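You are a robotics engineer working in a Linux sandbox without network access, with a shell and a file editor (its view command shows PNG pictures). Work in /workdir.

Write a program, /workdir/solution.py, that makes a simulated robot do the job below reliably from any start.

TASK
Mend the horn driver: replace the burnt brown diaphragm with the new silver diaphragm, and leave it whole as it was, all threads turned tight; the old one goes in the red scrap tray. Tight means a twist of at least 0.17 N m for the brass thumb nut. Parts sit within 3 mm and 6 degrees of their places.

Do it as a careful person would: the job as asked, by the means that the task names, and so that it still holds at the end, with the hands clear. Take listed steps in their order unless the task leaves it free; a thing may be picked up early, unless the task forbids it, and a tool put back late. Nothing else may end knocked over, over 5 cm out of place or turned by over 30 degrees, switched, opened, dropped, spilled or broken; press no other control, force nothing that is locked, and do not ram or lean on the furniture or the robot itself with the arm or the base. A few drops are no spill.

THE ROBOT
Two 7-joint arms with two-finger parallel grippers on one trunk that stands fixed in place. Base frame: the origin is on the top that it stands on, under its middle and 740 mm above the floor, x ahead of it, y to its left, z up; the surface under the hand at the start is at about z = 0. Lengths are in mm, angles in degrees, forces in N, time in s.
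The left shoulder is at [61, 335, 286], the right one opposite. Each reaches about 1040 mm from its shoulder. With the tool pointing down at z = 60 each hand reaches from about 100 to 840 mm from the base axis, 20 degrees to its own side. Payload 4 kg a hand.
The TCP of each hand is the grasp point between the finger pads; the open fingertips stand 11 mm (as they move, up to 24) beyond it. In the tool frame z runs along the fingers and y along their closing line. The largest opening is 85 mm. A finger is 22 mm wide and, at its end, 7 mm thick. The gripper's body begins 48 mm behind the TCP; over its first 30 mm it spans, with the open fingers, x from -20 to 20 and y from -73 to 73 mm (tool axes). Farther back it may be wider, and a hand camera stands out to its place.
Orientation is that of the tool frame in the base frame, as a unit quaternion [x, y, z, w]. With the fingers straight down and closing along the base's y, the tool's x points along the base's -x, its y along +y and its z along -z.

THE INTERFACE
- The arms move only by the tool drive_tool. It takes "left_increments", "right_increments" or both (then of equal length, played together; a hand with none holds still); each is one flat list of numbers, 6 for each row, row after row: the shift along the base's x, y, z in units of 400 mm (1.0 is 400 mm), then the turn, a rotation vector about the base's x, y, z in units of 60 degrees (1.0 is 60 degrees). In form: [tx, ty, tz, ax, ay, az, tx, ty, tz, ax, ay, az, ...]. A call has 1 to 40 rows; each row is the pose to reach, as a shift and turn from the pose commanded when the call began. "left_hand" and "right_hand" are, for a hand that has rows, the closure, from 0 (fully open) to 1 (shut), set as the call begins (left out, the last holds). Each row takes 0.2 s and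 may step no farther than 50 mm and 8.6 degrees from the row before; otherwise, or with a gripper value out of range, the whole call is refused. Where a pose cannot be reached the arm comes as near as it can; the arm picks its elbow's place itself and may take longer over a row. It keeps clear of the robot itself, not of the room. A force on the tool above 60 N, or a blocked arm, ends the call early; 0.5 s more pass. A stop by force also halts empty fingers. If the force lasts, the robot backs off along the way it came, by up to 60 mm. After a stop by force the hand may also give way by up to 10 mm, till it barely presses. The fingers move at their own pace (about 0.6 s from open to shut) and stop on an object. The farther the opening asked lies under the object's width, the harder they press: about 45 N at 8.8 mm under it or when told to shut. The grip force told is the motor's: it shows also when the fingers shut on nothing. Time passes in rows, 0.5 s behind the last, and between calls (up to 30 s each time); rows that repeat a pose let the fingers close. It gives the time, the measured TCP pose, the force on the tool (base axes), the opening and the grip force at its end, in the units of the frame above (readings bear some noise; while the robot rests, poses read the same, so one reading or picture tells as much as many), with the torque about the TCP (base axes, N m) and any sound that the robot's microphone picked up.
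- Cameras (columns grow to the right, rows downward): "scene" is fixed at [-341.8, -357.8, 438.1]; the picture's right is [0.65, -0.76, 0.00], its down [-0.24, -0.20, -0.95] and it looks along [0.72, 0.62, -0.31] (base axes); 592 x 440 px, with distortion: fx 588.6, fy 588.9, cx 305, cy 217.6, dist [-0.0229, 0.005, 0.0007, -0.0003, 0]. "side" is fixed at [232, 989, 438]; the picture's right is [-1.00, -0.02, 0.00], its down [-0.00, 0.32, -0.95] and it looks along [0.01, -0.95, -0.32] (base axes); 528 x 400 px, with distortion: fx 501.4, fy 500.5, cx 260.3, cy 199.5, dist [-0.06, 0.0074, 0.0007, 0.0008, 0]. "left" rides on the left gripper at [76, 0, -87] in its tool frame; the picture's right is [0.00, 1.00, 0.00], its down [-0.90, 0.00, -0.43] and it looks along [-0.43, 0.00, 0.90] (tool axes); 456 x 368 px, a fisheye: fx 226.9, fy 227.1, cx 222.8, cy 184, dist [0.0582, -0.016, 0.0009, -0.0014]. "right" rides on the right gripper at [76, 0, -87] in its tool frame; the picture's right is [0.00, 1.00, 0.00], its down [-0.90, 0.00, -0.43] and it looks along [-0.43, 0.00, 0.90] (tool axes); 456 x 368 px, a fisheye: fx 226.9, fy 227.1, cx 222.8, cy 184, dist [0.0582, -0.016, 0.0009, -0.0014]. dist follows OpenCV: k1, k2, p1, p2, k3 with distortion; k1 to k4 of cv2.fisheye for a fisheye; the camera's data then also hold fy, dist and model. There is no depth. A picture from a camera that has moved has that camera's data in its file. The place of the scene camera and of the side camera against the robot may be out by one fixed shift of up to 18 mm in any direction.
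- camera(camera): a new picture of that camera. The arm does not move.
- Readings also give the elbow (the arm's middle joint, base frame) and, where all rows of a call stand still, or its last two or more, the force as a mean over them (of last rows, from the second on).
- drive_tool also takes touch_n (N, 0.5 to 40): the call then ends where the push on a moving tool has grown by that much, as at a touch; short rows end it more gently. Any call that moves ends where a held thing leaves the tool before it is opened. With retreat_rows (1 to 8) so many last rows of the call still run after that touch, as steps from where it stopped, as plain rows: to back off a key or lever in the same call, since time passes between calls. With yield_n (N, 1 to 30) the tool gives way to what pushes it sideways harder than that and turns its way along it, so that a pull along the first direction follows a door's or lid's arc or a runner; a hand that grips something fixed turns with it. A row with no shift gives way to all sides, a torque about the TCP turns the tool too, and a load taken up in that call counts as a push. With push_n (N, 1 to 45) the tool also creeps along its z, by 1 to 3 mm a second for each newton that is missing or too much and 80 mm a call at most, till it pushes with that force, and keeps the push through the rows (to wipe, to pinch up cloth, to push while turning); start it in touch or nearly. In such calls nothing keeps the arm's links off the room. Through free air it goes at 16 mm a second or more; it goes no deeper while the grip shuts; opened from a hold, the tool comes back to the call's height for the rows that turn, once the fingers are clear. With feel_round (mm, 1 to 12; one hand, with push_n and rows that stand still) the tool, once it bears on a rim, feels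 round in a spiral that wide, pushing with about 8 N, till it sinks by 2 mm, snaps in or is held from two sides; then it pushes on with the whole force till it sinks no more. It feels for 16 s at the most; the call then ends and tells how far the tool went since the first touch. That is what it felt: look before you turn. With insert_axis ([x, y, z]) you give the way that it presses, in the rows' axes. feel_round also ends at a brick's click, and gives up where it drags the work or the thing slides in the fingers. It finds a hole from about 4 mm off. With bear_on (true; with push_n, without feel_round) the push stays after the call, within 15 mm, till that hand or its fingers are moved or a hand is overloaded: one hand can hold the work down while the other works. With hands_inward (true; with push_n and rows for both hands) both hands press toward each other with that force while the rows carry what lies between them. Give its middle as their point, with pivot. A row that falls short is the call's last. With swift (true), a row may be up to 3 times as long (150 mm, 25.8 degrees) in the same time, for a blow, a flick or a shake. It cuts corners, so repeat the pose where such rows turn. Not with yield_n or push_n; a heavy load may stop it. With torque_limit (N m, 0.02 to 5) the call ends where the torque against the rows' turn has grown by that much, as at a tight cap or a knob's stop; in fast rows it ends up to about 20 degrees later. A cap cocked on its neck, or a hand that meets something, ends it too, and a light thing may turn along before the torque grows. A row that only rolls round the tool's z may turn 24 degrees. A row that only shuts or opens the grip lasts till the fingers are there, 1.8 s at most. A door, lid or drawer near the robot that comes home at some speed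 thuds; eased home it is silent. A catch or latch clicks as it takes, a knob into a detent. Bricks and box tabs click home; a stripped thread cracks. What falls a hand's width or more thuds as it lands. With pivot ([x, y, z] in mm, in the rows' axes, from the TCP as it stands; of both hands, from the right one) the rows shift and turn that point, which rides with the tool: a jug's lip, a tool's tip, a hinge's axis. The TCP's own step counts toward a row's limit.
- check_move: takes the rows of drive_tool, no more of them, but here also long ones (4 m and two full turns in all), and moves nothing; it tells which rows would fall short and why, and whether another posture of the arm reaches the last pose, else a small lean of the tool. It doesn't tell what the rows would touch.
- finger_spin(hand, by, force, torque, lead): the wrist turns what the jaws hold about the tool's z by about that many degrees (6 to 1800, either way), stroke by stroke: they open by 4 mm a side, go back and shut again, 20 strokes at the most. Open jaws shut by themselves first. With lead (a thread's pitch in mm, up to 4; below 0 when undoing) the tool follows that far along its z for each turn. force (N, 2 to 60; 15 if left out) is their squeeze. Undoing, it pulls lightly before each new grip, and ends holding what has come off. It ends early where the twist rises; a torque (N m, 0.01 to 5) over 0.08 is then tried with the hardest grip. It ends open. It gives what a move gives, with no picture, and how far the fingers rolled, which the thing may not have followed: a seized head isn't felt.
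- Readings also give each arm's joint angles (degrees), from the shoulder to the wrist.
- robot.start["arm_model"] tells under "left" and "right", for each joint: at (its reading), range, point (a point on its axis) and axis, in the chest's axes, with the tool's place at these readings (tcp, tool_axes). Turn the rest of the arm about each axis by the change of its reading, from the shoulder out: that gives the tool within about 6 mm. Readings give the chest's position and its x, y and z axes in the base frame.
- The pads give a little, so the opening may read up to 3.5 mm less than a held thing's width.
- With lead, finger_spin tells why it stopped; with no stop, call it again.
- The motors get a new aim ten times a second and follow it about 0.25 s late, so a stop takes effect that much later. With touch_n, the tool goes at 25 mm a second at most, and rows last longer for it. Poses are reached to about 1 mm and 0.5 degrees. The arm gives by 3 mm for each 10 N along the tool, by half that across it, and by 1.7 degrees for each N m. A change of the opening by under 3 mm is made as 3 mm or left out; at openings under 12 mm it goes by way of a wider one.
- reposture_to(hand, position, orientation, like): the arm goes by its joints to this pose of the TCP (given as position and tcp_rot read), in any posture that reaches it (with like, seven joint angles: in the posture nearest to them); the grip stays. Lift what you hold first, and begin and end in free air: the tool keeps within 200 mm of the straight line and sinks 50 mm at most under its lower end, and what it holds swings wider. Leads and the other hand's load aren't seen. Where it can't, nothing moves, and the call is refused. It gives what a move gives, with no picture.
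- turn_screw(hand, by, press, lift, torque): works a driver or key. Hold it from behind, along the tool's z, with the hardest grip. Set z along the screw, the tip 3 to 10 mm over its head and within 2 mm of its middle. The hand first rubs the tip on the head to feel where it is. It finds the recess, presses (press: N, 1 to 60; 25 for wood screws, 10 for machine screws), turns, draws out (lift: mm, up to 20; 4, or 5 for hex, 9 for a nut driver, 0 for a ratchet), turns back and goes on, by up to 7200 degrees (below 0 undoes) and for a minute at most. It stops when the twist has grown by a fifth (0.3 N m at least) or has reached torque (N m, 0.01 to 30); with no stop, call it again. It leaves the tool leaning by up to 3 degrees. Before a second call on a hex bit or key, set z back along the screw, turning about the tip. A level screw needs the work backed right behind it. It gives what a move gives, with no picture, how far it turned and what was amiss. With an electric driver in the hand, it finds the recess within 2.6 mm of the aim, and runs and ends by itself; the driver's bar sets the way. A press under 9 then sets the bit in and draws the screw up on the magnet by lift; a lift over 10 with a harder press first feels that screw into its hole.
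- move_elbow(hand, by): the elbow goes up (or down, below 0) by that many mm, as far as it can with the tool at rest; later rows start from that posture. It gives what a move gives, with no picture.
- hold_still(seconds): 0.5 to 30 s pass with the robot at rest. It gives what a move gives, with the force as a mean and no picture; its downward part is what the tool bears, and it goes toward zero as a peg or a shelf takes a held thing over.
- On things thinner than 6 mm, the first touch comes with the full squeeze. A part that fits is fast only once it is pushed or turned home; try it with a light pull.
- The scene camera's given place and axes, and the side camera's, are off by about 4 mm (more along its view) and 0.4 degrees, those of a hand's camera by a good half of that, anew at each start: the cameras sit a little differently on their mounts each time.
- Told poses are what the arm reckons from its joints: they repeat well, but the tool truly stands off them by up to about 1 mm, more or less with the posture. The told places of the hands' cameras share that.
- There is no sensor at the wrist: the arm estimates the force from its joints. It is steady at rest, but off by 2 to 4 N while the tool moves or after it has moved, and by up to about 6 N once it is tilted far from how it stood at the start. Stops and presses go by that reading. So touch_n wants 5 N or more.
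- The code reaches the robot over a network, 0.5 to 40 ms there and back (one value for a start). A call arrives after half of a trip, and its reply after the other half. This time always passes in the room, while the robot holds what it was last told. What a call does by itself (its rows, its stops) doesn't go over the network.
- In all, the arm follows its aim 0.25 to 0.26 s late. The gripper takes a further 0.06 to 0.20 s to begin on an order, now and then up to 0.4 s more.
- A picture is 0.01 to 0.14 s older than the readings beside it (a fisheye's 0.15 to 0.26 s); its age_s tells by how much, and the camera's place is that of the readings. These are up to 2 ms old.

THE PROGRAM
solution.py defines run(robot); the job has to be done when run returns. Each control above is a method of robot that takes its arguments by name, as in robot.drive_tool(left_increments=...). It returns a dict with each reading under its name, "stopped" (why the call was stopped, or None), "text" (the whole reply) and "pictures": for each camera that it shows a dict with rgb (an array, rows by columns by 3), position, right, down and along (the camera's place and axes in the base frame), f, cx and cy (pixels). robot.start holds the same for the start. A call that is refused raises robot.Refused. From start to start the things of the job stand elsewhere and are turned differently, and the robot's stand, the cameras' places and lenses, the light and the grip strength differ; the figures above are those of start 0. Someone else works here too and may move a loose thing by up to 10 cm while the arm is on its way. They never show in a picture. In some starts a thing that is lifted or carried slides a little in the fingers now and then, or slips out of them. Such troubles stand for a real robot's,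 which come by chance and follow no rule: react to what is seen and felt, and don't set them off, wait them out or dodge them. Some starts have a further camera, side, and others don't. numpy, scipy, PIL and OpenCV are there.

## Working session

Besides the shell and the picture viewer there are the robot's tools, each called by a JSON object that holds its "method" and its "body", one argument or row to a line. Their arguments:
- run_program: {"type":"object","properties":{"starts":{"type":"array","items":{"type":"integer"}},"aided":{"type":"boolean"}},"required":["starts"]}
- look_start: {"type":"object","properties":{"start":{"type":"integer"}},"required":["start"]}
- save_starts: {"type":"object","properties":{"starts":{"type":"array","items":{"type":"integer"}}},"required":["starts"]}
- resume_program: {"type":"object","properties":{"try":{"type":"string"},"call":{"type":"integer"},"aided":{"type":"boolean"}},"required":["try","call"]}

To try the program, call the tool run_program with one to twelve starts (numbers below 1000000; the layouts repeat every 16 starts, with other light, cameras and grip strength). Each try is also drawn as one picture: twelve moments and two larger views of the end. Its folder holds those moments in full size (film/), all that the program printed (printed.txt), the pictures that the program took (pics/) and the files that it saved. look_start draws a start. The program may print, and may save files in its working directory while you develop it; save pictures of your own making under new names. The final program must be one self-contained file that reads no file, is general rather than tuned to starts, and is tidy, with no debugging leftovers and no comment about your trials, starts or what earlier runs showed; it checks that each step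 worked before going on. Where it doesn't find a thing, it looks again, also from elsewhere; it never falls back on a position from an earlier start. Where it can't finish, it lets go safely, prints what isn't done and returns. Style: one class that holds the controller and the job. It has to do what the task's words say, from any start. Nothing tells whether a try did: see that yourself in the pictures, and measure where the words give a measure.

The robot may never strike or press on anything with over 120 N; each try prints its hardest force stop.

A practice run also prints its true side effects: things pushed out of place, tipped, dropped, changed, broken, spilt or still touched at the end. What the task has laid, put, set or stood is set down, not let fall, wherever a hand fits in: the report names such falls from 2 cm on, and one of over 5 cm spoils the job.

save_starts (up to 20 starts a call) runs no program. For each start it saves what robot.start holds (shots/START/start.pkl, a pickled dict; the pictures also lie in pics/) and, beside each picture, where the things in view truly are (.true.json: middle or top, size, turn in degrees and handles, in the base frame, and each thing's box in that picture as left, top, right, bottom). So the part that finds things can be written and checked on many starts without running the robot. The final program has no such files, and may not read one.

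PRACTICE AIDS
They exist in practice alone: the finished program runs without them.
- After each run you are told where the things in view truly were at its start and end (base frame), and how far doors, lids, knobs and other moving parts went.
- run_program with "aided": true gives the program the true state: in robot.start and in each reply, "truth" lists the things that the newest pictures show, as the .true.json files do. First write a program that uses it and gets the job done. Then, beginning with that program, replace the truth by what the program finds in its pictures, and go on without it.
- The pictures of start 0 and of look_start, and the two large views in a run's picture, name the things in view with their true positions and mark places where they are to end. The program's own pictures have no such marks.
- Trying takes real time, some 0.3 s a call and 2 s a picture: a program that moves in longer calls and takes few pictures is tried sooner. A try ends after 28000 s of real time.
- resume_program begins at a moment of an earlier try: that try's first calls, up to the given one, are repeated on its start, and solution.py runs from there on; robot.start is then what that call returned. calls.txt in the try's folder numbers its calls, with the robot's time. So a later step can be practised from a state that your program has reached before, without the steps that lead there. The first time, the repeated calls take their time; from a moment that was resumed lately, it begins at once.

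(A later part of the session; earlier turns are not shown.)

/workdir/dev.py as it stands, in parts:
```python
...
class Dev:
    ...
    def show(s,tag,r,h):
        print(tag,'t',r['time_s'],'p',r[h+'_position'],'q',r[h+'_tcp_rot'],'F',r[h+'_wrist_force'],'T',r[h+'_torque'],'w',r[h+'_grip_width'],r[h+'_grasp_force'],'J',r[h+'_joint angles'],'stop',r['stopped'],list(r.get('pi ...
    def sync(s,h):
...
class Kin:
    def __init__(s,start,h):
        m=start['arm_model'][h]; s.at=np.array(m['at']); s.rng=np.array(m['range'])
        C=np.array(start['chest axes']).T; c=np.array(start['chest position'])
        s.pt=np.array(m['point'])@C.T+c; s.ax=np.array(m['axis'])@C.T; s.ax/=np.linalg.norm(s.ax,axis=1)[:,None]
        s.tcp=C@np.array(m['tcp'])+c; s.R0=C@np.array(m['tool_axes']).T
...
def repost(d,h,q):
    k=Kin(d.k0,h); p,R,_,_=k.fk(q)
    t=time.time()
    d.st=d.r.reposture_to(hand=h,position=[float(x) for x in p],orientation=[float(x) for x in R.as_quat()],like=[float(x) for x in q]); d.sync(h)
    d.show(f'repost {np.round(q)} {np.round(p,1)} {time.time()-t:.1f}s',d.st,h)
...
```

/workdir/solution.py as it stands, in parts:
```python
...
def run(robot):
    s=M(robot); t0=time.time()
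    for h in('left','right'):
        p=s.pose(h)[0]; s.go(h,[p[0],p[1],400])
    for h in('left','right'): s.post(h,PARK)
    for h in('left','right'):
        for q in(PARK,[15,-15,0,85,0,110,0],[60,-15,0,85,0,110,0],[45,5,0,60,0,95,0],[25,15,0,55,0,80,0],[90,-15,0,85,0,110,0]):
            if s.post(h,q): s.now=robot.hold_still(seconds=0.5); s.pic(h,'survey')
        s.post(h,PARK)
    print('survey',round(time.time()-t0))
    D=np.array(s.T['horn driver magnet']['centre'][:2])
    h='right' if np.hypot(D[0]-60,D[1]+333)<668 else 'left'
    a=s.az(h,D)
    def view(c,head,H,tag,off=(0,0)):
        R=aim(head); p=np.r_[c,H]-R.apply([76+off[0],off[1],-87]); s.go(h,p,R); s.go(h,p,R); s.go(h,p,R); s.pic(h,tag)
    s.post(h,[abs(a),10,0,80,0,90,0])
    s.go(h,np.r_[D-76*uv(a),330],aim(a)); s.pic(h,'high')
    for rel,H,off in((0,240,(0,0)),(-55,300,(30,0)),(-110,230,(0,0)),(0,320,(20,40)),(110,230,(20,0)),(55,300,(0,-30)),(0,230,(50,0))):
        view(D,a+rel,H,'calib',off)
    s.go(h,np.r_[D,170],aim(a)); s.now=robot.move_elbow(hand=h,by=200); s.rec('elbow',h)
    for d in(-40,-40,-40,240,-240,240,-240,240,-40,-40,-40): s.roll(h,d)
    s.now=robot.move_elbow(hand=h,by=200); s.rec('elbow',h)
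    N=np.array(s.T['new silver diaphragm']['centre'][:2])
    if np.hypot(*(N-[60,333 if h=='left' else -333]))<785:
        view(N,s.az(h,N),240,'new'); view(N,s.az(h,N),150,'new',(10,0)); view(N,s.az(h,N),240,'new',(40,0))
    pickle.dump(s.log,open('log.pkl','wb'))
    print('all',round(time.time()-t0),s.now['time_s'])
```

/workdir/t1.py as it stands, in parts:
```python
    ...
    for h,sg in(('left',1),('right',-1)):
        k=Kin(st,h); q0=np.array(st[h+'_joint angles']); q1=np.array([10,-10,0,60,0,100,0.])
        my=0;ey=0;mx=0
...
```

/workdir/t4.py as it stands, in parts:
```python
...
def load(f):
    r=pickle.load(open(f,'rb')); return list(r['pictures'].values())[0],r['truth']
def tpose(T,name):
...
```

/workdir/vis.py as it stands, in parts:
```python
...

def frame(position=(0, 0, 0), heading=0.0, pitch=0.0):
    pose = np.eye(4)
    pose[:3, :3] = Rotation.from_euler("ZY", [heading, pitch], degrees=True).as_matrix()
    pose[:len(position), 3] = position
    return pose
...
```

View /tmp/m.png

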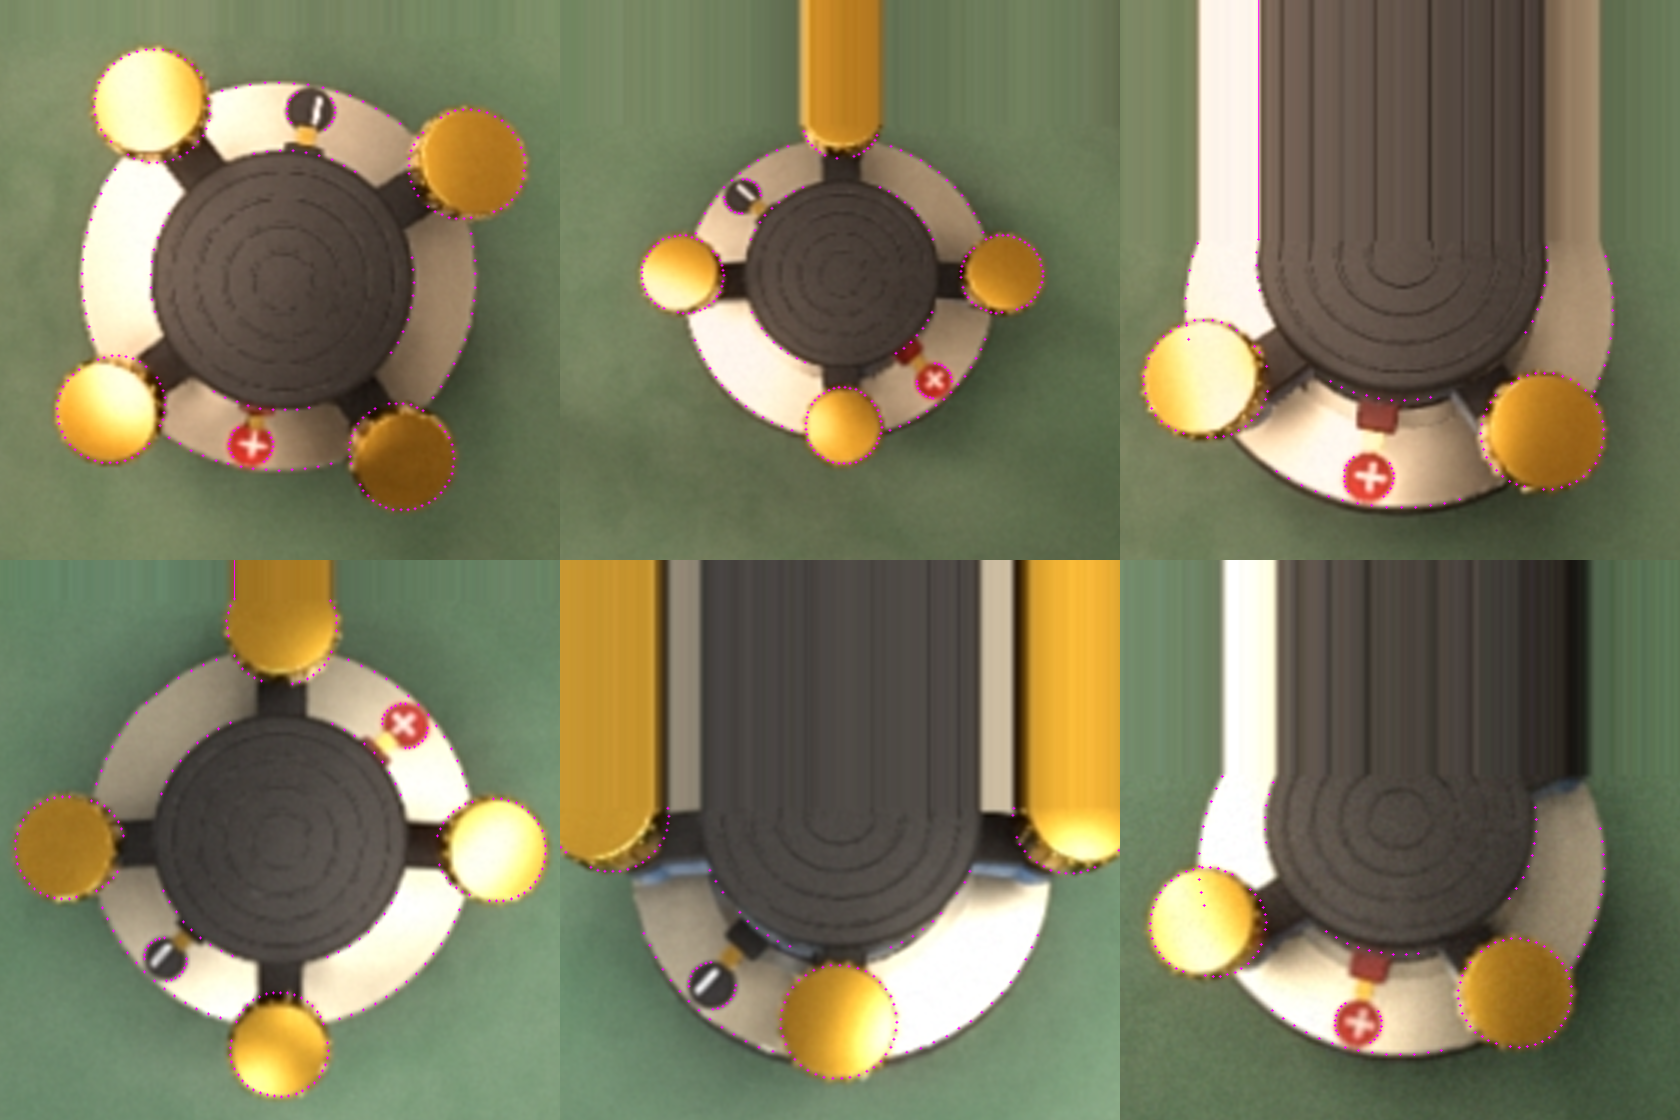

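```bash
cd /workdir; grep -n "grip pad" runs/007_start10/printed.txt | cut -c1-260; cat > mend.py <<'E'
"""Mend the horn driver.

The four thumb nuts, the back cover and the clamp ring (with the pad that lies in it) come off and
are set on the table. The burnt diaphragm goes into the scrap tray, the new one into its seat with
the red terminal at the red mark, and the rest goes back on.

Poses are 4 x 4 matrices in the base frame (mm, degrees). The frame of a thing lies in the middle
of its underside. The heading of the tool is the side on which its camera stands.
"""
from types import SimpleNamespace

import cv2
import numpy as np
from scipy import ndimage
from scipy.optimize import least_squares
from scipy.spatial.transform import Rotation


# ---------------------------------------------------------------------------------------- geometry

def frame(position=(0, 0, 0), heading=0.0, pitch=0.0):
    pose = np.eye(4)
    pose[:3, :3] = Rotation.from_euler("ZY", [heading, pitch], degrees=True).as_matrix()
    pose[:len(position), 3] = position
    return pose


def tool_frame(position, heading, lean=0.0):
    """The tool pointing down, its fingers swung toward the heading by the lean."""
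    return frame(position, heading + 180, lean + 180)


def nudge(change):
    """The pose made of a shift and a rotation vector."""
    pose = frame(change[:3])
    pose[:3, :3] = Rotation.from_rotvec(change[3:6], degrees=True).as_matrix()
    return pose


def difference(start, end):
    """The shift and the rotation vector that lead from one pose to another."""
    turn = Rotation.from_matrix(end[:3, :3] @ start[:3, :3].T).as_rotvec(degrees=True)
    return end[:3, 3] - start[:3, 3], turn


def near(one, other, distance, angle=180):
    shift, turn = difference(one, other)
    return np.linalg.norm(shift) <= distance and np.linalg.norm(turn) <= angle


def shifted(pose, shift):
    pose = pose.copy()
    pose[:len(shift), 3] += shift
    return pose


def raised(pose, height):
    return shifted(pose, (0, 0, height))


def moved(pose, points):
    return np.asarray(points) @ pose[:3, :3].T + pose[:3, 3]


def bearing(vector):
    return np.degrees(np.arctan2(vector[1], vector[0]))


def towards(angle):
    return np.stack([np.cos(np.radians(angle)), np.sin(np.radians(angle))], -1)


def wrap(angle):
    return (angle + 180) % 360 - 180


def box(*ranges, spacing=9):
    """Points on the faces of a box."""
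    axes = [np.linspace(low, high, int(np.ceil((high - low) / spacing)) + 1) for low, high in ranges]
    points = np.stack(np.meshgrid(*axes), -1).reshape(-1, 3)
    return points[(points[:, :, None] == np.array(ranges)).any((1, 2))]


def circles(radii, heights, count=36):
    """Points on circles round the z axis."""
    ring = towards(np.arange(count) * 360 / count)
    return np.vstack([np.c_[radius * ring, np.full(count, z)] for radius in radii for z in heights])


def arc(radius, low, high, centre=(0, 0), middle=0, span=360):
    """Part of an outline: rows of x, y, the outward normal, and the heights between which the wall stands."""
    count = max(5, int(2 * np.radians(span) * radius ** 0.5))
    normals = towards(middle + span * ((np.arange(count) + 0.5) / count - 0.5))
    return np.c_[centre + radius * normals, normals, np.tile([low, high], (count, 1))]


def flanks(direction, inner, outer, half_width, low, high):
    """Part of an outline: the two sides of a spoke."""
    along, across = towards(direction), towards(direction + 90)
    return np.array([[*(along * distance + across * side * half_width), *(across * side), low, high]
                     for distance in np.linspace(inner, outer, 5) for side in (-1, 1)])


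# ------------------------------------------------------------------------------------------ things

STUD_RADIUS, STUD_TOP = 45.5, 81
STUD_ANGLES = (45, 225, 135, 315)       # in the crosswise order in which the nuts are worked
THREAD_PITCH, THREAD_LENGTH = 0.8, 5
TIGHTENING_TORQUE = 0.3


def spider(radius, body_height, arm_height):
    """The outline of a round body with four arms that end in eyes for the studs."""
    return np.vstack([piece for angle in STUD_ANGLES for piece in (
        arc(radius, 0.5, body_height, middle=angle + 45, span=50),
        flanks(angle, 32, 39, 6, 0.5, arm_height),
        arc(7.8, 0.5, arm_height, STUD_RADIUS * towards(angle), angle, 220))])


def kind(colour, radius, extent, height, outline=None, mark=None, seat=None, grip_at=0, turns=(0,), play=0):
    """What is known of a thing.

    radius is that of its round body and extent that of all of it. mark (colour, radius, height,
    how many, angle of the first) shows how it is turned. seat is its place in the driver. The
    fingertips go down to grip_at, at one of the turns, or on the table up to play beside them.
    """
    return SimpleNamespace(**locals())


def diaphragm(colour):
    outline = np.vstack([arc(28, 0.5, 11.7, middle=angle, span=150) for angle in (90, 270)]
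                        + [flanks(angle, 30, 34.5, 5, 6, 12) for angle in (0, 180)])
    return kind(colour, 28, 41, 15, outline, ("pink", 32, 12, 1, 0), (0, 0, 44), 3.5, (0, 180), 40)


ANY_TURN = tuple(range(0, 360, 30))
NUTS = [f"nut {number}" for number in (1, 2, 3, 4)]
THINGS = {
    "driver": kind("solid", 54, 58, 97, np.vstack(
        [arc(54.3, 43.5, 43.5, middle=angle + 45, span=56) for angle in STUD_ANGLES]
        + [arc(6.25, 44.3, 44.3, (x, 0), side, 110) for x in (-47, 47) for side in (90, 270)]),
        ("pink", 47, 44, 1, 0)),
    "tray": kind("red", 60, 92, 30),
    "old diaphragm": diaphragm("brown"),
    "new diaphragm": diaphragm("white"),
    "ring": kind("gaudy", 29, 54, 18, spider(29, 9.7, 9.7), ("blue", 37, 10, 4, 45), (0, 0, 56), 2.5, ANY_TURN[::3]),
    "pad": kind("yellow", 21, 21, 14, arc(21, 1, 13), None, (0, 0, 60), 7.5, ANY_TURN),
    "cover": kind("black", 29.5, 54, 16, spider(29.3, 13.2, 4.7), ("black", 37, 5, 4, 45), (0, 0, 66), 4, ANY_TURN[::3]),
    **{name: kind("brass", 11, 11, 25, arc(10.9, 13.5, 24), None, (*STUD_RADIUS * towards(angle), 71), 15, ANY_TURN)
       for name, angle in zip(NUTS, STUD_ANGLES)},
}
TRAY_FLOOR, TRAY_INSIDE = 4, 54
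LEAFLET_HALF, LEAFLET_HEIGHT, LEAFLET_SLOPE = np.array([210, 96.5]), 265, 1.96

# ------------------------------------------------------------------------------------------- robot

SIDES = {"left": 1, "right": -1}
UPPER_ARM, FOREARM, HAND = 420, 314, 310
REACH = (258, 729)                      # from shoulder to wrist
CAMERA_PLACE = np.array([76, 0, -87])
LEANS = (0, 10, 20, 30, 40, 48, 55, -15, -30)
HAND_BODY = np.vstack([box((-20, 20), (-73, 73), (-95, -48)), box((40, 108), (-20, 20), (-125, -72)),
                       box((-85, 0), (-45, 45), (-195, -160)), circles([45], range(-310, -77, 21))])

# Places of the wrist about its shoulder: inward swing, distance, height, the tool's twist and lean.
REST = (10, 168, 901, 0, 30)
REST_JOINTS = [10, -10, 0, 60, 0, 100, 0]
LOOKOUTS = (REST, (25, 380, 800, 0, 30), (45, 320, 835, 0, 20), (70, 295, 810, 0, 0), (25, 280, 810, 0, 0))

# The table is mapped in square cells. What isn't seen to be bare counts as this high.
CELL = 2.5
CELLS = np.stack(np.meshgrid(np.arange(-200, 1300, CELL), np.arange(-750, 750, CELL), indexing="ij"), -1)
UNKNOWN_HEIGHT = 110


def fingertip(opening):
    """How far the fingertips stand beyond the TCP."""
    return np.interp(opening, [20, 40, 55, 70, 85], [24, 22.3, 20, 16.2, 11])


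def hand_hull(opening):
    half, tip = opening / 2, fingertip(opening)
    finger = np.vstack([box((-11, 11), (half, half + 8), (tip - 36, tip), spacing=5),
                        box((-14, 14), (half, half + 20), (tip - 48, tip - 30)),
                        box((-20, 20), (half, half + 32), (-48, tip - 46))])
    return np.vstack([finger, finger * [1, -1, 1], HAND_BODY])


def cell_of(points):
    index = np.round((np.asarray(points)[..., :2] - CELLS[0, 0]) / CELL).astype(int)
    return tuple(np.clip(index, 0, np.array(CELLS.shape[:2]) - 1).T)


def distance_to(point):
    return np.hypot(CELLS[..., 0] - point[0], CELLS[..., 1] - point[1])


# ------------------------------------------------------------------------------------------ vision

def develop(shot, mount):
    """A hand camera's picture with the camera's pose and masks of colours, balanced on the green table."""
    pose = np.eye(4)
    pose[:3] = np.stack([shot["right"], shot["down"], shot["along"], shot["position"]], 1)
    image = cv2.GaussianBlur(np.asarray(shot["rgb"], np.float32), (0, 0), 0.7)
    r, g, b = np.log(image + 8).transpose(2, 0, 1)
    greenish = (g - (r + b) / 2 > 0.12) & (abs(r - b) < 0.45) & (g > 3.5)
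    if greenish.sum() < 200:
        greenish = g > 0
    warmth = (np.median((r - b)[greenish]) + 0.07) / 2
    red, blue, light = r - warmth - g, b + warmth - g, g - np.median(g[greenish])
    rows, columns = np.indices(g.shape) - np.array([shot["cy"], shot["cx"]])[:, None, None]
    table = (red < -0.1) & (blue < -0.06) & (red + blue < -0.24) & (blue > -0.45)
    grey = (abs(red) < 0.15) & (abs(blue) < 0.2) & ~table
    yellow = (blue < np.clip(light, 0, 0.3) - 0.45) & (red < 0.35) & ~table
    colours = {
        "seen": (rows < 28) & (np.hypot(rows, columns) < 1.08 * shot["f"]),
        "table": table,
        "solid": ~table & (red < 0.55),
        "black": grey & (light < -0.1),
        "white": grey & (light > -0.1),
        "yellow": yellow,
        "brass": yellow | (grey & (light > 0.25)),
        "blue": blue - red > 0.3,
        "gaudy": yellow | (blue - red > 0.3),
        "red": red > 0.55,
        "pink": (red > 0.2) & (red + blue > 0.15),
        "brown": (red > 0.15) & (red < 0.55) & (blue < -0.12) & (blue > -0.55) & (light < 0.05),
    }
    return dict(shot, pose=pose @ mount, image=image, colours=colours)


def project(picture, points):
    local = moved(np.linalg.inv(picture["pose"]), points)
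    off_axis = np.linalg.norm(local[..., :2], axis=-1, keepdims=True) + 1e-9
    angle = np.minimum(np.arctan2(off_axis, local[..., 2:]), 1.4)
    bent = angle * np.polyval([*picture["dist"][3::-1], 1], angle ** 2)
    return local[..., :2] / off_axis * bent * [picture["f"], picture["fy"]] + [picture["cx"], picture["cy"]]


def sample(image, pixels, outside=0.0):
    columns, rows = np.moveaxis(pixels, -1, 0).astype(np.float32)
    return cv2.remap(image.astype(np.float32), columns, rows, cv2.INTER_LINEAR, borderValue=(outside,) * 3)


def colour_at(picture, colour, points):
    return sample(picture["colours"][colour], project(picture, points)[None])[0]


def from_above(picture, height, *masks):
    """Masks of a picture laid onto the cells, as if all that they show lay at one height."""
    pixels = project(picture, np.dstack([CELLS, np.full(CELLS.shape[:2], height)]))
    return [sample(mask & picture["colours"]["seen"], pixels) for mask in masks]


def average(layer, kernel):
    return cv2.filter2D(layer.astype(np.float32), -1, (kernel / kernel.sum()).astype(np.float32))


def offsets(reach):
    """The places of the cells round a middle one."""
    steps = np.arange(-int(reach / CELL), int(reach / CELL) + 1) * CELL
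    return np.stack(np.meshgrid(steps, steps, indexing="ij"), -1)


def find_blob(picture, thing, allowed):
    """The score and the place of the best patch of the thing's colour and size with free ground round it."""
    colours = picture["colours"]
    own, ground, seen = from_above(picture, thing.height / 2, colours[thing.colour],
                                   (colours["table"] | colours["red"]) & ~colours[thing.colour], colours["seen"])
    distance = np.linalg.norm(offsets(thing.extent + 16), axis=2)
    around = (distance > thing.extent + 4) & (distance < thing.extent + 16)
    score = average(own, distance < 0.9 * thing.radius) * average(ground, around)
    score *= allowed / np.maximum(average(seen, around), 0.7)
    place = CELLS[np.unravel_index(score.argmax(), score.shape)]
    for _ in range(3):
        weights = own * (distance_to(place) < thing.extent + 4) + 1e-12
        place = np.tensordot(weights, CELLS, 2) / weights.sum()
    return score.max(), place


def find_heading(picture, thing, pose):
    """The pose turned so that the thing's marks lie where the picture shows them."""
    colour, radius, height, count, first = thing.mark
    found = colour_at(picture, colour, moved(pose, circles([radius - 2, radius, radius + 2], [height], 360)))
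    along = ndimage.gaussian_filter1d(found.reshape(-1, 360 // count).mean(0), 6, mode="wrap")
    return pose @ frame(heading=along.argmax() - first) if along.max() > 0.12 else None


def match_edges(picture, outline, pose, reach):
    """Points of an outline's silhouette, their normals in the picture, and the edges found along those."""
    eye = moved(np.linalg.inv(pose), picture["pose"][:3, 3])
    facing = ((eye[:2] - outline[:, :2]) * outline[:, 2:4]).sum(1) > 0
    points = np.c_[outline[:, :2], np.where(facing, outline[:, 4], outline[:, 5])]
    pixels = project(picture, moved(pose, points))
    ahead = project(picture, moved(pose, points + 0.2 * np.c_[-outline[:, 3], outline[:, 2], 0 * facing])) - pixels
    normals = ahead[:, ::-1] * [-1, 1] / np.linalg.norm(ahead, axis=1, keepdims=True)
    steps = np.arange(-reach - 0.75, reach + 0.8, 0.25)
    profile = sample(picture["image"], pixels[:, None] + steps[:, None] * normals[:, None], np.nan)
    contrast = np.nan_to_num(np.linalg.norm(profile[:, 4:] - profile[:, :-4], axis=2))
    before, here, after, steps = contrast[:, :-2], contrast[:, 1:-1], contrast[:, 2:], steps[3:-3]
    peaks = here * (here >= before) * (here > after) * (1 - 0.5 * (steps / reach) ** 2)
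    best = np.arange(len(points)), peaks.argmax(1)
    offset = steps[best[1]] + 0.125 * (after - before)[best] / np.maximum((2 * here - before - after)[best], 1e-6)
    found = peaks[best] > 5
    return points[found], normals[found], (pixels + offset[:, None] * normals)[found]


def misfit(picture, matches, pose):
    points, normals, pixels = matches
    return ((project(picture, moved(pose, points)) - pixels) * normals).sum(1)


def fit_outline(picture, outline, pose, reaches=(6, 3, 1.5)):
    """Shift and turn an outline in its plane onto the picture's edges. Also gives the share of it that fits."""
    for reach in reaches:
        matches = match_edges(picture, outline, pose, reach)
        result = least_squares(lambda v: np.r_[misfit(picture, matches, pose @ frame(v[:2], v[2])), 0.1 * v],
                               np.zeros(3), loss="cauchy", f_scale=reach / 5)
        pose = pose @ frame(result.x[:2], result.x[2])
    return pose, (abs(result.fun[:-3]) < 0.7).sum() / len(outline)


def fit_mount(pictures, poses):
    """How a camera truly sits on its mount, so that its pictures agree on where the driver stands."""
    matches = [match_edges(picture, THINGS["driver"].outline, pose, 3) for picture, pose in zip(pictures, poses)]

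    def errors(v):
        mount, pose = nudge(v), poses[0] @ frame(v[6:8], v[8])
        return np.concatenate([misfit(dict(picture, pose=picture["pose"] @ mount), found, pose)
                               for picture, found in zip(pictures, matches)] + [0.1 * v[:3], v[3:6]])

    return nudge(least_squares(errors, np.zeros(9), loss="soft_l1", f_scale=0.3).x)


def leaflet_points(pose):
    """Points on the leaning face of the leaflet and on its foot."""
    face = box((-LEAFLET_HALF[0], LEAFLET_HALF[0]), (0, 0), (0, LEAFLET_HEIGHT), spacing=20)
    face[:, 1] = face[:, 2] / LEAFLET_SLOPE - LEAFLET_HALF[1]
    return moved(pose, np.vstack([face, box(*zip(-LEAFLET_HALF, LEAFLET_HALF), (0, 0), spacing=40)]))


def find_leaflet(bare, pictures):
    """The pose of the leaflet's stand: it hides the table under it, and has bare table in front and beside."""
    best_score, best_pose = 0.4, None
    for heading in range(0, 360, 2):
        local = offsets(260) @ frame(heading=heading)[:2, :2]
        outside = (abs(local) - LEAFLET_HALF).max(2)
        score = (average(bare, (outside > 0) & (outside < 20) & (local[..., 1] < 40))
                 - 2 * average(bare, (outside < 0) & (outside > -20)))
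        pose = frame(CELLS[np.unravel_index(score.argmax(), score.shape)], heading)
        see_through = max(colour_at(picture, "table", leaflet_points(pose)).mean() for picture in pictures)
        if score.max() - see_through > best_score:
            best_score, best_pose = score.max() - see_through, pose
    return best_pose


# --------------------------------------------------------------------------------------------- job

class HornDriverMender:
    """One hand works at a time while the other rests. A hitch raises RuntimeError, and the step is tried again."""

    def __init__(self, robot):
        self.robot = robot
        self.readings = robot.start
        self.shoulders = {}
        for hand in SIDES:
            joints = np.array(robot.start["arm_model"][hand]["point"]) + robot.start["chest position"]
            self.shoulders[hand] = np.r_[joints[0, :2], joints[1, 2]]
        self.hand = "right"
        self.mounts = {}                                    # corrections of the hands' cameras
        self.bare = np.zeros(CELLS.shape[:2], bool)         # cells with nothing unknown on them
        self.leaflet = None
        self.loose = {}                                     # poses of the things that stand by themselves
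        self.mounted = {"old diaphragm", "ring", "cover", *NUTS}
        self.held = None

    # ------------------------------------------------------------------------------------- the job

    def run(self):
        steps = [("raise the hands", self.raise_hands), ("find the things", self.survey),
                 *[(f"unscrew {nut}", self.unscrew, nut) for nut in NUTS],
                 *[(f"take off the {name}", self.take_off, name) for name in ("cover", "ring")],
                 ("put the old diaphragm in the tray", self.scrap, "old diaphragm"),
                 *[(f"fit the {name}", self.install, name) for name in ("new diaphragm", "ring", "pad", "cover")],
                 *[(f"screw {nut} tight", self.screw_on, nut) for nut in NUTS]]
        while steps and self.attempt(*steps[0]):
            steps.pop(0)
        left = [step[0] for step in steps]
        if not self.attempt("withdraw", self.rest):
            left.append("take the hands clear")
        print("Not done: " + "; ".join(left) + "." if left else "The horn driver is mended.")

    def attempt(self, title, step, *arguments):
        for _ in range(8):
            try:
                self.free_hand()
                step(*arguments)
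                return True
            except (RuntimeError, self.robot.Refused) as hitch:
                print(f"Hitch in '{title}': {hitch}")
        return False

    def raise_hands(self):
        for self.hand in SIDES:
            self.drive([raised(self.tool(), max(400 - self.tool()[2, 3], 0))])
        for self.hand in SIDES:
            pose = self.from_polar(*REST)
            self.call("reposture_to", position=pose[:3, 3].tolist(), like=REST_JOINTS,
                      orientation=Rotation.from_matrix(pose[:3, :3]).as_quat().tolist())
            self.expect_at(pose)

    def survey(self):
        pictures = list(self.look_around())
        self.leaflet = find_leaflet(self.bare, pictures)
        for picture in pictures:
            self.blank_leaflet(picture)
        for name in ("driver", "tray", "new diaphragm"):
            allowed = self.room_for(name) & ndimage.binary_dilation(~self.bare, iterations=3)
            score, place = max((find_blob(picture, THINGS[name], allowed) for picture in pictures),
                               key=lambda found: found[0])
            if score > 0.5:
                self.note(name, frame(place))
            else:
                self.search(name)

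    def unscrew(self, name):
        for _ in range(8):
            if name not in self.mounted:
                return self.confirm(name)
            self.reach_for(name, lambda: [self.seat(name)])
            self.call("finger_spin", by=-900, lead=-THREAD_PITCH, force=45)
            if "come off" in self.readings["text"]:
                self.lift_out(name, self.grasps(name)[0])
                self.set_aside()
        raise RuntimeError(f"{name} doesn't come off")

    def take_off(self, name):
        if name in self.mounted:
            self.pick(name, lambda: self.spots(name))
            self.set_aside()
        self.confirm(name)

    def scrap(self, name):
        def places():
            return [frame((*self.loose["tray"][:2, 3], TRAY_FLOOR), turn) for turn in ANY_TURN]

        for _ in range(4):
            route = self.pick(name, places)
            if route.direct:
                goal = self.follow("tray", route.goal)
                self.set_down(goal)
                self.follow("tray", goal, route.grasp)
            else:
                self.set_on_table(route.goal)
            self.confirm(name)
            if near(self.loose[name], self.loose["tray"], TRAY_INSIDE - 20):
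                return
        raise RuntimeError(f"the {name} isn't in the tray")

    def install(self, name):
        """Bring a part to its seat; a nut is left in the hand, at the start of its thread."""
        if name not in self.loose and self.is_seated(name):
            return
        for _ in range(4):
            route = self.pick(name, lambda: [self.seat(name)])
            if route.direct:
                self.insert()
                if name in NUTS:
                    return
                self.release()
                if self.is_seated(name):
                    return
            else:
                self.set_on_table(route.goal)
        raise RuntimeError(f"the {name} doesn't sit in its place")

    def screw_on(self, name):
        if name not in self.mounted:
            self.install(name)
        for _ in range(8):
            if self.held is None:
                self.reach_for(name, lambda: [self.seat(name)])
            self.held = None
            self.call("finger_spin", by=900, lead=THREAD_PITCH, force=15, torque=TIGHTENING_TORQUE)
            if "torque asked" in self.readings["text"] and self.final_twist() > 0.2:
                self.rise(20)
                if not self.is_seated(name):
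                    raise RuntimeError(f"{name} isn't down on the cover")
                return
        raise RuntimeError(f"{name} doesn't get tight")

    def final_twist(self):
        """Turn the nut between the fingers on with the hardest grip; gives the twist that letting go then frees."""
        self.set_opening(0)
        self.drive([self.tool() @ frame(heading=12)], turn_step=2)
        wound = self.reading("torque")[2]
        self.set_opening(32)
        return wound - self.reading("torque")[2]

    # ------------------------------------------------------------------------------------ handling

    def seat(self, name):
        return self.loose["driver"] @ frame(THINGS[name].seat)

    def where(self, name):
        return self.seat(name) if name in self.mounted else self.loose[name]

    def reach_for(self, name, goals):
        """Bring the open fingers round a thing, in a grasp that suits one of the goals. Gives the route."""
        thing = THINGS[name]
        for _ in range(6):
            route = self.plan(name, goals())
            self.use(route.hand)
            anchor = "driver" if name in self.mounted else name
            if self.sight(anchor, self.where(name) @ route.grasp) is None:
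                continue
            target = self.where(name) @ route.grasp
            self.travel(target, 2 * thing.radius + 12)
            seen, share = fit_outline(self.look(), THINGS[anchor].outline, self.loose[anchor])
            if share < 0.15 or not near(seen, self.loose[anchor], 3):
                continue
            self.home_in(raised(target, thing.height - thing.grip_at + 6))
            if self.lower(target) > 1.5:
                self.rise(30)
                raise RuntimeError(f"the fingers met something at the {name}")
            return route
        raise RuntimeError(f"the {name} can't be made out well enough")

    def pick(self, name, goals):
        route = self.reach_for(name, goals)
        self.set_opening(2 * THINGS[name].radius - 5)
        self.lift_out(name, route.grasp)
        return route

    def lift_out(self, name, grasp):
        """Lift what the fingers have shut on. Its place along the pads is noted, and how the camera sees that."""
        pose = self.where(name)
        seen, _ = fit_outline(self.look(), THINGS[name].outline, pose)
        along = towards(bearing(self.tool()[:, 0]))
        self.held = SimpleNamespace(name=name, grasp=grasp, seen=np.linalg.inv(self.tool()) @ seen,
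                                    parallax=(seen - pose)[:2, 3] @ along)
        self.mounted.discard(name)
        self.loose.pop(name, None)
        self.drive([raised(self.tool(), max(STUD_TOP + 3 - pose[2, 3], 0) if pose[2, 3] > 30 else 10)], step=4)
        self.expect_held()

    def expect_held(self):
        if self.held is None:
            return
        name = self.held.name
        if self.reading("grasp_force") < 3 or self.reading("grip_width") < 2 * THINGS[name].radius - 7:
            self.loose[name] = frame(self.tool()[:2, 3])
            self.held = None
            raise RuntimeError(f"the {name} is not in the fingers")

    def free_hand(self):
        if self.held is not None:
            self.set_aside()

    def set_aside(self):
        """Set the held thing on the handiest free spot."""
        name, heights = self.held.name, self.heights()
        costs = [(self.strain(self.hand, spot @ self.held.grasp, name, heights)
                  + np.linalg.norm((spot - self.tool())[:2, 3]) / 200, spot) for spot in self.spots(name)]
        cost, spot = min(costs, key=lambda entry: entry[0])
        if not np.isfinite(cost):
            raise RuntimeError(f"there is no room for the {name}")
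        self.set_on_table(spot)

    def set_on_table(self, spot):
        extent = THINGS[self.held.name].extent
        picture = self.look_at(spot, spot @ self.held.grasp, extent)
        if colour_at(picture, "table", moved(spot, circles(np.linspace(4, extent + 6, 5), [0]))).mean() < 0.85:
            self.bare &= distance_to(spot[:, 3]) > extent
            raise RuntimeError("something lies on the spot that was free")
        self.set_down(spot)

    def set_down(self, place):
        name, target = self.held.name, place @ self.held.grasp
        self.travel(target)
        if self.lower(raised(target, -3)) > 3 + 8:
            self.rise(20)
            raise RuntimeError(f"the {name} met something on its way down")
        self.note(name, place)
        self.release()

    def insert(self):
        """Lower the held part into its seat, by how it is seen to lie in the fingers."""
        name, thing = self.held.name, THINGS[self.held.name]
        self.follow("driver", self.seat(name))
        seen, _ = fit_outline(self.look(), thing.outline, self.tool() @ self.held.seen)
        seen = shifted(seen, -self.held.parallax * towards(bearing(self.tool()[:, 0])))
        target = raised(self.seat(name), THREAD_LENGTH if name in NUTS else 0) @ np.linalg.inv(seen) @ self.tool()
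        self.travel(target)
        entry = {"new diaphragm": 6, "pad": 8}.get(name, STUD_TOP - thing.seat[2])
        self.home_in(raised(target, entry + 2))
        if self.lower(raised(target, -2)) > 2 + 2:
            self.drive([self.tool()], push_n=8, feel_round=3)
            if (self.tool() - target)[2, 3] > 2:
                self.rise(entry + 5)
                raise RuntimeError(f"the {name} doesn't go down into its place")
        self.expect_held()
        self.mounted.add(name)

    def release(self):
        thing, self.held = THINGS[self.held.name], None
        self.set_opening(2 * thing.radius + 10)
        self.rise(thing.height)

    # ------------------------------------------------------------------------------------ planning

    def heights(self, *ignored):
        """How high things stand on each cell."""
        heights = np.where(self.bare, 0, UNKNOWN_HEIGHT).astype(np.float32)
        for name, pose in self.loose.items():
            if name not in ignored:
                distance = distance_to(pose[:, 3])
                covered = (distance < THINGS[name].extent + 2) & (distance >= (TRAY_INSIDE if name == "tray" else 0))
                heights[covered] = np.maximum(heights[covered], THINGS[name].height)
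        if self.leaflet is not None:
            local = (CELLS - self.leaflet[:2, 3]) @ self.leaflet[:2, :2]
            covered = (abs(local) < LEAFLET_HALF + 12).all(2)
            heights[covered] = np.minimum((local[covered, 1] + LEAFLET_HALF[1] + 14) * LEAFLET_SLOPE, LEAFLET_HEIGHT + 8)
        for shoulder in self.shoulders.values():
            heights[distance_to(shoulder) < 70] = LEAFLET_HEIGHT
        heights[(CELLS[..., 0] < 75) & (abs(CELLS[..., 1]) < 58)] = LEAFLET_HEIGHT
        return heights

    def spots(self, name):
        """Poses for a thing on free table round the driver."""
        extent = THINGS[name].extent
        room = ndimage.distance_transform_edt(self.heights(name) == 0) * CELL
        distance = distance_to(self.loose["driver"][:, 3])
        cost = distance + 8 * np.maximum(max(75, extent + 40) - room, 0)
        cost[(room < extent + 20) | (distance_to(self.loose["tray"][:, 3]) < TRAY_INSIDE)] = np.inf
        spots = []
        while len(spots) < 12 and np.isfinite(cost.min()):
            spots.append(CELLS[np.unravel_index(cost.argmin(), cost.shape)])
            cost[distance_to(spots[-1]) < 60] = np.inf
        if not spots:
            raise RuntimeError(f"there is no room for the {name}")
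        return [frame(spot, turn) for spot in spots for turn in ANY_TURN]

    def grasps(self, name):
        """Poses of the tool, in a thing's frame, in which it can hold that thing."""
        thing = THINGS[name]
        back = frame((0, 0, -fingertip(2 * thing.radius)))
        sines = np.sin(np.radians(LEANS))
        return [frame(heading=turn + aside) @ tool_frame((8 * sine, 0, thing.grip_at + 11 * abs(sine)), 0, lean) @ back
                for lean, sine in zip(LEANS, sines) for turn in thing.turns
                for aside in sorted({0, -thing.play, thing.play}, key=abs)]

    def plan(self, name, goals):
        """The hand and grasp that take a thing to one of the goals, or else to a spot where it can be taken anew."""
        grasps, thing = self.grasps(name), THINGS[name]
        square = np.array([grasp[2, 2] < -0.999 and round(bearing(grasp[:, 0])) % 360 in thing.turns for grasp in grasps])
        on_table, on_driver = self.heights(name), self.heights(name, "driver")

        def costs(pose):
            inside = pose[2, 3] > 30
            return np.array([[self.strain(hand, pose @ grasp, name, on_driver if inside else on_table)
                              if fits or not inside else np.inf for grasp, fits in zip(grasps, square)]
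                             for hand in SIDES])

        taking = costs(self.where(name)) + [[0.7 * (hand != self.hand)] for hand in SIDES]
        leaving = np.array([costs(goal) for goal in goals])
        total = taking + leaving
        direct = np.isfinite(total.min())
        if not direct:
            goals = self.spots(name)
            between = np.array([costs(spot) for spot in goals])
            total = taking + between + (between + leaving.min(0)).min((1, 2), keepdims=True)
        if not np.isfinite(total.min()):
            raise RuntimeError(f"no hand can take the {name} where it belongs")
        goal, hand, grasp = np.unravel_index(total.argmin(), total.shape)
        return SimpleNamespace(hand=list(SIDES)[hand], grasp=grasps[grasp], goal=goals[goal], direct=direct)

    def strain(self, hand, pose, name, heights):
        """How awkward it is for an arm to hold a thing in a pose; infinite where it can't."""
        elbow, wrist = self.arm(hand, pose)
        stretch = np.linalg.norm(wrist - self.shoulders[hand] + [[0, 0, 0], [0, 0, 35]], axis=1)
        twist, lean = self.to_polar(pose, hand)[3:]
        bend = np.degrees(np.arccos(np.clip(pose[:3, 2] @ (wrist - elbow) / FOREARM, -1, 1)))
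        if stretch.min() < REACH[0] or stretch.max() > REACH[1] or bend > 112 or abs(twist) > 130 - 1.5 * abs(lean):
            return np.inf
        if self.intrusion(hand, pose, hand_hull(2 * THINGS[name].radius + 12), heights) > 0:
            return np.inf
        return (twist / 110) ** 2 + abs(lean) / 20 + ((stretch[0] - 500) / 230) ** 4

    def arm(self, hand, pose):
        """Where elbow and wrist are, with the elbow up."""
        wrist = moved(pose, [0, 0, -HAND])
        along = wrist - self.shoulders[hand]
        length = np.linalg.norm(along)
        along /= length
        up = [0, 0, 1] - along[2] * along
        ahead = min((length ** 2 + UPPER_ARM ** 2 - FOREARM ** 2) / (2 * length), UPPER_ARM)
        return self.shoulders[hand] + ahead * along + np.sqrt(UPPER_ARM ** 2 - ahead ** 2) * up / np.linalg.norm(up), wrist

    def intrusion(self, hand, pose, hull, heights):
        """How deep hand or arm would be in what stands on the table."""
        elbow, wrist = self.arm(hand, pose)
        links = np.vstack([np.linspace(wrist, elbow, 12), np.linspace(elbow, self.shoulders[hand], 16)[:10]])
        underside = (links[:, None] + [[0, 0, -48], [0, 45, -25], [0, -45, -25], [45, 0, -25], [-45, 0, -25]])
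        points = np.vstack([moved(pose, hull), underside.reshape(-1, 3)])
        return (heights[cell_of(points)] - points[:, 2]).max()

    # ------------------------------------------------------------------------------------- looking

    def look(self):
        self.readings = self.robot.hold_still(seconds=0.5)
        picture = develop(self.robot.camera(camera=self.hand)["pictures"][self.hand],
                          self.mounts.get(self.hand, np.eye(4)))
        self.bare |= ndimage.binary_opening(from_above(picture, 0, picture["colours"]["table"])[0] > 0.5)
        self.blank_leaflet(picture)
        return picture

    def blank_leaflet(self, picture):
        """Keep the drawings on the leaflet from being taken for parts."""
        if self.leaflet is not None:
            covered = np.zeros(picture["image"].shape[:2], np.uint8)
            cv2.fillConvexPoly(covered, cv2.convexHull(project(picture, leaflet_points(self.leaflet)).astype(np.int32)), 1)
            picture["colours"]["seen"] &= (covered == 0) | picture["colours"]["table"]

    def look_around(self):
        for hand in sorted(SIDES, key=lambda hand: hand != self.hand):
            self.switch_to(hand)
            for lookout in LOOKOUTS:
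                self.travel(self.from_polar(*lookout))
                yield self.look()

    def look_at(self, pose, tool, extent, aside=(0, 0)):
        """A picture, with the tool turned as given, that shows so much round a pose clear of the fingers."""
        height = max(150, 3.3 * extent)
        camera = pose[:3, 3] + tool[:3, 2] * height / tool[2, 2] + tool[:3, :2] @ aside
        self.travel(shifted(tool, camera - moved(tool, CAMERA_PLACE)))
        return self.look()

    def easy_tool(self, pose):
        """A turn of the tool in which the working hand can look at a pose."""
        away = pose[:2, 3] - self.shoulders[self.hand][:2]
        return tool_frame(pose[:3, 3], bearing(away), np.interp(np.linalg.norm(away), [100, 280, 750, 1050], [-20, 0, 0, 40]))

    def note(self, name, pose):
        self.loose[name] = pose
        self.bare |= distance_to(pose[:, 3]) < THINGS[name].extent + 20

    def room_for(self, name):
        """The cells on which a thing can be: those not taken by the robot or by something else."""
        allowed = np.all([distance_to(foot) > 90 for foot in (*self.shoulders.values(), (0, 0))], 0)
        for other, pose in self.loose.items():
            if other not in (name, "tray") and name not in ("tray", "driver"):
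                allowed &= distance_to(pose[:, 3]) > THINGS[other].radius + 5
        return allowed

    def recognise(self, picture, name):
        """The pose of a thing that stands on the table or in the tray, or None."""
        thing = THINGS[name]
        score, place = find_blob(picture, thing, self.room_for(name))
        pose = frame(place) if score > 0.4 else None
        if pose is None or thing.outline is None:
            return pose
        if "tray" in self.loose and near(pose, self.loose["tray"], TRAY_INSIDE):
            pose = raised(pose, TRAY_FLOOR)
        if thing.mark:
            pose = find_heading(picture, thing, fit_outline(picture, arc(thing.radius, *thing.outline[0, 4:]), pose)[0])
            if pose is None:
                return None
        pose, share = fit_outline(picture, thing.outline, pose)
        return pose if share > 0.3 else None

    def sight(self, name, tool=None):
        """Look at a thing and note its pose. Gives the picture if it was where expected, else None."""
        expected, thing = self.loose[name], THINGS[name]
        tool = self.easy_tool(expected) if tool is None else tool
        picture = self.look_at(raised(expected, thing.height / 2), tool, thing.extent)
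        pose = self.recognise(picture, name)
        if pose is None:
            self.search(name)
            return None
        period = 360 / thing.mark[3] if thing.mark else 1
        turn = wrap(bearing(expected[:, 0]) - bearing(pose[:, 0]))
        self.note(name, pose @ frame(heading=period * round(turn / period)))
        return picture if near(self.loose[name], expected, 8, 8) else None

    def confirm(self, name):
        """Find a thing where it now stands. Gives the picture."""
        for _ in range(4):
            picture = self.sight(name)
            if picture is not None:
                return picture
        raise RuntimeError(f"the {name} can't be made out well enough")

    def follow(self, name, goal, grasp=None):
        """Look again at the thing on which a goal lies. Gives the goal, moved along with that thing."""
        grasp = self.held.grasp if grasp is None else grasp
        goal = np.linalg.inv(self.loose[name]) @ goal
        for _ in range(4):
            if self.sight(name, self.loose[name] @ goal @ grasp) is not None:
                return self.loose[name] @ goal
        raise RuntimeError(f"the {name} can't be made out well enough")

    def search(self, name):
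        """Look for a thing from higher up, then from all lookouts, and take a close look at what resembles it."""
        if self.held is not None:
            raise RuntimeError(f"the {name} is no longer in sight")
        thing = THINGS[name]

        def pictures():
            if name in self.loose:
                yield self.look_at(self.loose[name], self.easy_tool(self.loose[name]), 115, (40, 0))
            yield from self.look_around()

        for picture in pictures():
            score, place = find_blob(picture, thing, self.room_for(name))
            if score > 0.3:
                guess = frame((*place, thing.height / 2))
                pose = self.recognise(self.look_at(guess, self.easy_tool(guess), thing.extent, (15, 0)), name)
                if pose is not None:
                    return self.note(name, pose)
        raise RuntimeError(f"the {name} is nowhere to be seen")

    def is_seated(self, name):
        """Whether a part is seen in its place in the driver."""
        picture, thing = self.confirm("driver"), THINGS[name]
        pose, share = fit_outline(picture, thing.outline, self.seat(name), (3, 1.5))
        top = moved(pose, circles([0.4 * thing.radius, 0.85 * thing.radius], [thing.outline[0, 5]]))
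        return share > 0.3 and near(pose, self.seat(name), 2, 4) and colour_at(picture, thing.colour, top).mean() > 0.4

    def calibrate(self):
        """Find how the working hand's camera sits, from pictures of the driver taken from several sides."""
        self.confirm("driver")
        middle = raised(self.loose["driver"], 45)
        views = []
        for twist, extent, aside in ((0, 45, (60, 0)), (0, 80, (20, 50)), (-90, 60, (20, 0)), (-90, 50, (60, -30)),
                                     (0, 60, (20, -50)), (90, 60, (20, 0)), (90, 50, (60, 30))):
            picture = self.look_at(middle, frame(heading=twist) @ self.easy_tool(middle), extent, aside)
            pose = self.recognise(picture, "driver")
            if pose is not None and near(pose, self.loose["driver"], 16, 4):
                views.append((picture, pose))
        if len(views) < 5:
            raise RuntimeError("the driver isn't seen from enough sides")
        self.mounts[self.hand] = fit_mount(*zip(*views))

    # -------------------------------------------------------------------------------------- moving

    def reading(self, name):
        return self.readings[f"{self.hand}_{name}"]

    def tool(self):
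        pose = frame(self.reading("position"))
        pose[:3, :3] = Rotation.from_quat(self.reading("tcp_rot")).as_matrix()
        return pose

    def call(self, control, **arguments):
        self.readings = getattr(self.robot, control)(hand=self.hand, **arguments)

    def expect_at(self, pose):
        if self.readings["stopped"] or not near(self.tool(), pose, 6, 3):
            raise RuntimeError(self.readings["stopped"] or f"the {self.hand} hand fell short of its pose")

    def to_polar(self, pose, hand):
        wrist = moved(pose, [0, 0, -HAND])
        away = wrist[:2] - self.shoulders[hand][:2]
        return np.array([-SIDES[hand] * bearing(away), np.linalg.norm(away), wrist[2],
                         -SIDES[hand] * wrap(bearing(pose[:, 0]) - bearing(away)), np.degrees(np.arcsin(pose[2, 0]))])

    def from_polar(self, swing, distance, height, twist, lean):
        """The tool's pose for a place of the wrist, which is drawn in or out as far as the arm's reach demands."""
        shoulder, inward = self.shoulders[self.hand], -SIDES[self.hand]
        distance = np.clip(distance, *np.sqrt(np.maximum(np.square(REACH) - (height - shoulder[2]) ** 2, 0)))
        wrist = shoulder[:2] + distance * towards(inward * swing)
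        return tool_frame((*wrist, height), inward * (swing + twist), lean) @ frame((0, 0, HAND))

    def rest(self):
        self.travel(self.from_polar(*REST))

    def switch_to(self, hand):
        if hand != self.hand:
            self.rest()
            self.hand = hand

    def use(self, hand):
        self.switch_to(hand)
        if hand not in self.mounts:
            self.calibrate()

    def drive(self, poses, step=25, turn_step=7, opening=None, **options):
        """Go straight from pose to pose. Gives the reason if the robot stopped on the way."""
        path = []
        for start, end in zip([self.tool(), *poses], poses):
            shift, turn = difference(start, end)
            count = int(max(np.linalg.norm(shift) / step, np.linalg.norm(turn) / turn_step)) + 1
            for part in np.linspace(0, 1, count + 1)[1:]:
                pose = nudge([0, 0, 0, *part * turn]) @ start
                pose[:3, 3] = start[:3, 3] + part * shift
                path.append(pose)
        if opening is not None:
            options[f"{self.hand}_hand"] = float(np.clip(1 - opening / 85, 0, 1))
        for first in range(0, len(path), 22):
            piece = path[first:first + 22]
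            rows = [np.concatenate(difference(self.tool(), pose)) / np.repeat([400, 60], 3) for pose in piece + piece[-1:]]
            self.readings = self.robot.drive_tool(**{f"{self.hand}_increments": np.round(rows, 6).ravel().tolist()}, **options)
            if self.readings["stopped"] or not near(self.tool(), piece[-1], 10, 1.5):
                break
        return self.readings["stopped"]

    def set_opening(self, opening):
        self.drive([self.tool()] * 3, opening=opening)

    def rise(self, height):
        self.drive([raised(self.tool(), height)], step=6)

    def travel(self, goal, opening=None):
        """Go over whatever is in the way to a pose, or to as low above it as is safe."""
        ends = np.array([self.to_polar(pose, self.hand) for pose in (self.tool(), goal)])
        ends[0, 3] += 360 * round((self.reading("joint angles")[6] - ends[0, 3]) / 360)
        path = np.linspace(*ends, int((abs(ends[1] - ends[0]) / [2, 18, 20, 5, 4]).max()) + 2)
        hull = hand_hull(opening or self.reading("grip_width"))
        if self.held is not None:
            underside = circles(np.linspace(0, THINGS[self.held.name].extent, 4), [0])
            hull = np.vstack([hull, moved(np.linalg.inv(self.held.grasp), underside)])
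        heights = np.maximum(ndimage.maximum_filter(self.heights(), 7), 30) + 12
        floor = np.array([place[2] + self.intrusion(self.hand, self.from_polar(*place), hull, heights) for place in path])
        ends[1, 2] = max(ends[1, 2], floor[-1])
        path[:, 2] = np.maximum(path[:, 2], ndimage.maximum_filter1d(floor, 3))
        path = np.vstack([path, ends[1]])
        for piece in np.array_split(path, int(abs(ends[1, 3] - ends[0, 3]) / 45) + 1):
            self.drive([self.from_polar(*place) for place in piece])
            self.expect_held()
            self.expect_at(self.from_polar(*piece[-1]))
            if abs(self.reading("joint angles")[2]) > 18:      # turning the tool swings the elbow aside
                self.call("move_elbow", by=200)
        if opening is not None:
            self.set_opening(opening)

    def home_in(self, pose):
        """Bring the fingertips to a pose exactly: by equal slanting steps, so that no joint reverses in the last."""
        slant = np.r_[2 * towards(bearing(pose[:3, 3] - self.shoulders[self.hand]) + 90), 5]
        self.drive([shifted(pose, 3 * slant), shifted(pose, 2 * slant)], step=10)
        for left in (1, 0):
            tips = [0, 0, fingertip(self.reading("grip_width"))]
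            self.drive([shifted(self.tool(), moved(pose, tips) + left * slant - moved(self.tool(), tips))], step=3)
        self.expect_held()
        self.expect_at(pose)

    def lower(self, pose):
        """Go straight down to the height of a pose, or until something is touched. Gives the way that is left."""
        for force in (7, 10):
            left = (self.tool() - pose)[2, 3]
            if force == 7 or left > 4:
                self.drive([raised(self.tool(), -left)], step=2, touch_n=force)
                self.expect_held()
        return (self.tool() - pose)[2, 3]


def run(robot):
    HornDriverMender(robot).run()
E
cat > t5.py <<'E'
import pickle,glob,time,types
from mend import *
from PIL import Image
np.set_printoptions(precision=2,suppress=True,linewidth=200)
ims=[]
for d in sorted(glob.glob('runs/010*')):
    t0=time.time()
    m=HornDriverMender(types.SimpleNamespace(start=pickle.load(open('shots/0/start.pkl','rb'))))
    T={};pics=[]
    for k,f in enumerate(sorted(glob.glob(d+'/*survey*'))):
        r=pickle.load(open(f,'rb'))
        T.update({t['name']:t for t in r['truth']})
        if k%6==5: continue
        p=develop(list(r['pictures'].values())[0],np.eye(4)); pics.append(p)
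        m.bare |= ndimage.binary_opening(from_above(p, 0, p["colours"]["table"])[0] > 0.5)
    b=m.bare.copy()
    m.look_around=lambda:pics; m.search=lambda n:print('SEARCH',n)
    m.survey()
    L=T['leaflet']; out=f"{d[-2:]} leaf {m.leaflet[:2,3]-L['centre'][:2]} {wrap(bearing(m.leaflet[:,0])-L['yaw']):.0f} "
    for n,tn in(('driver','horn driver magnet'),('tray','red scrap tray'),('new diaphragm','new silver diaphragm')):
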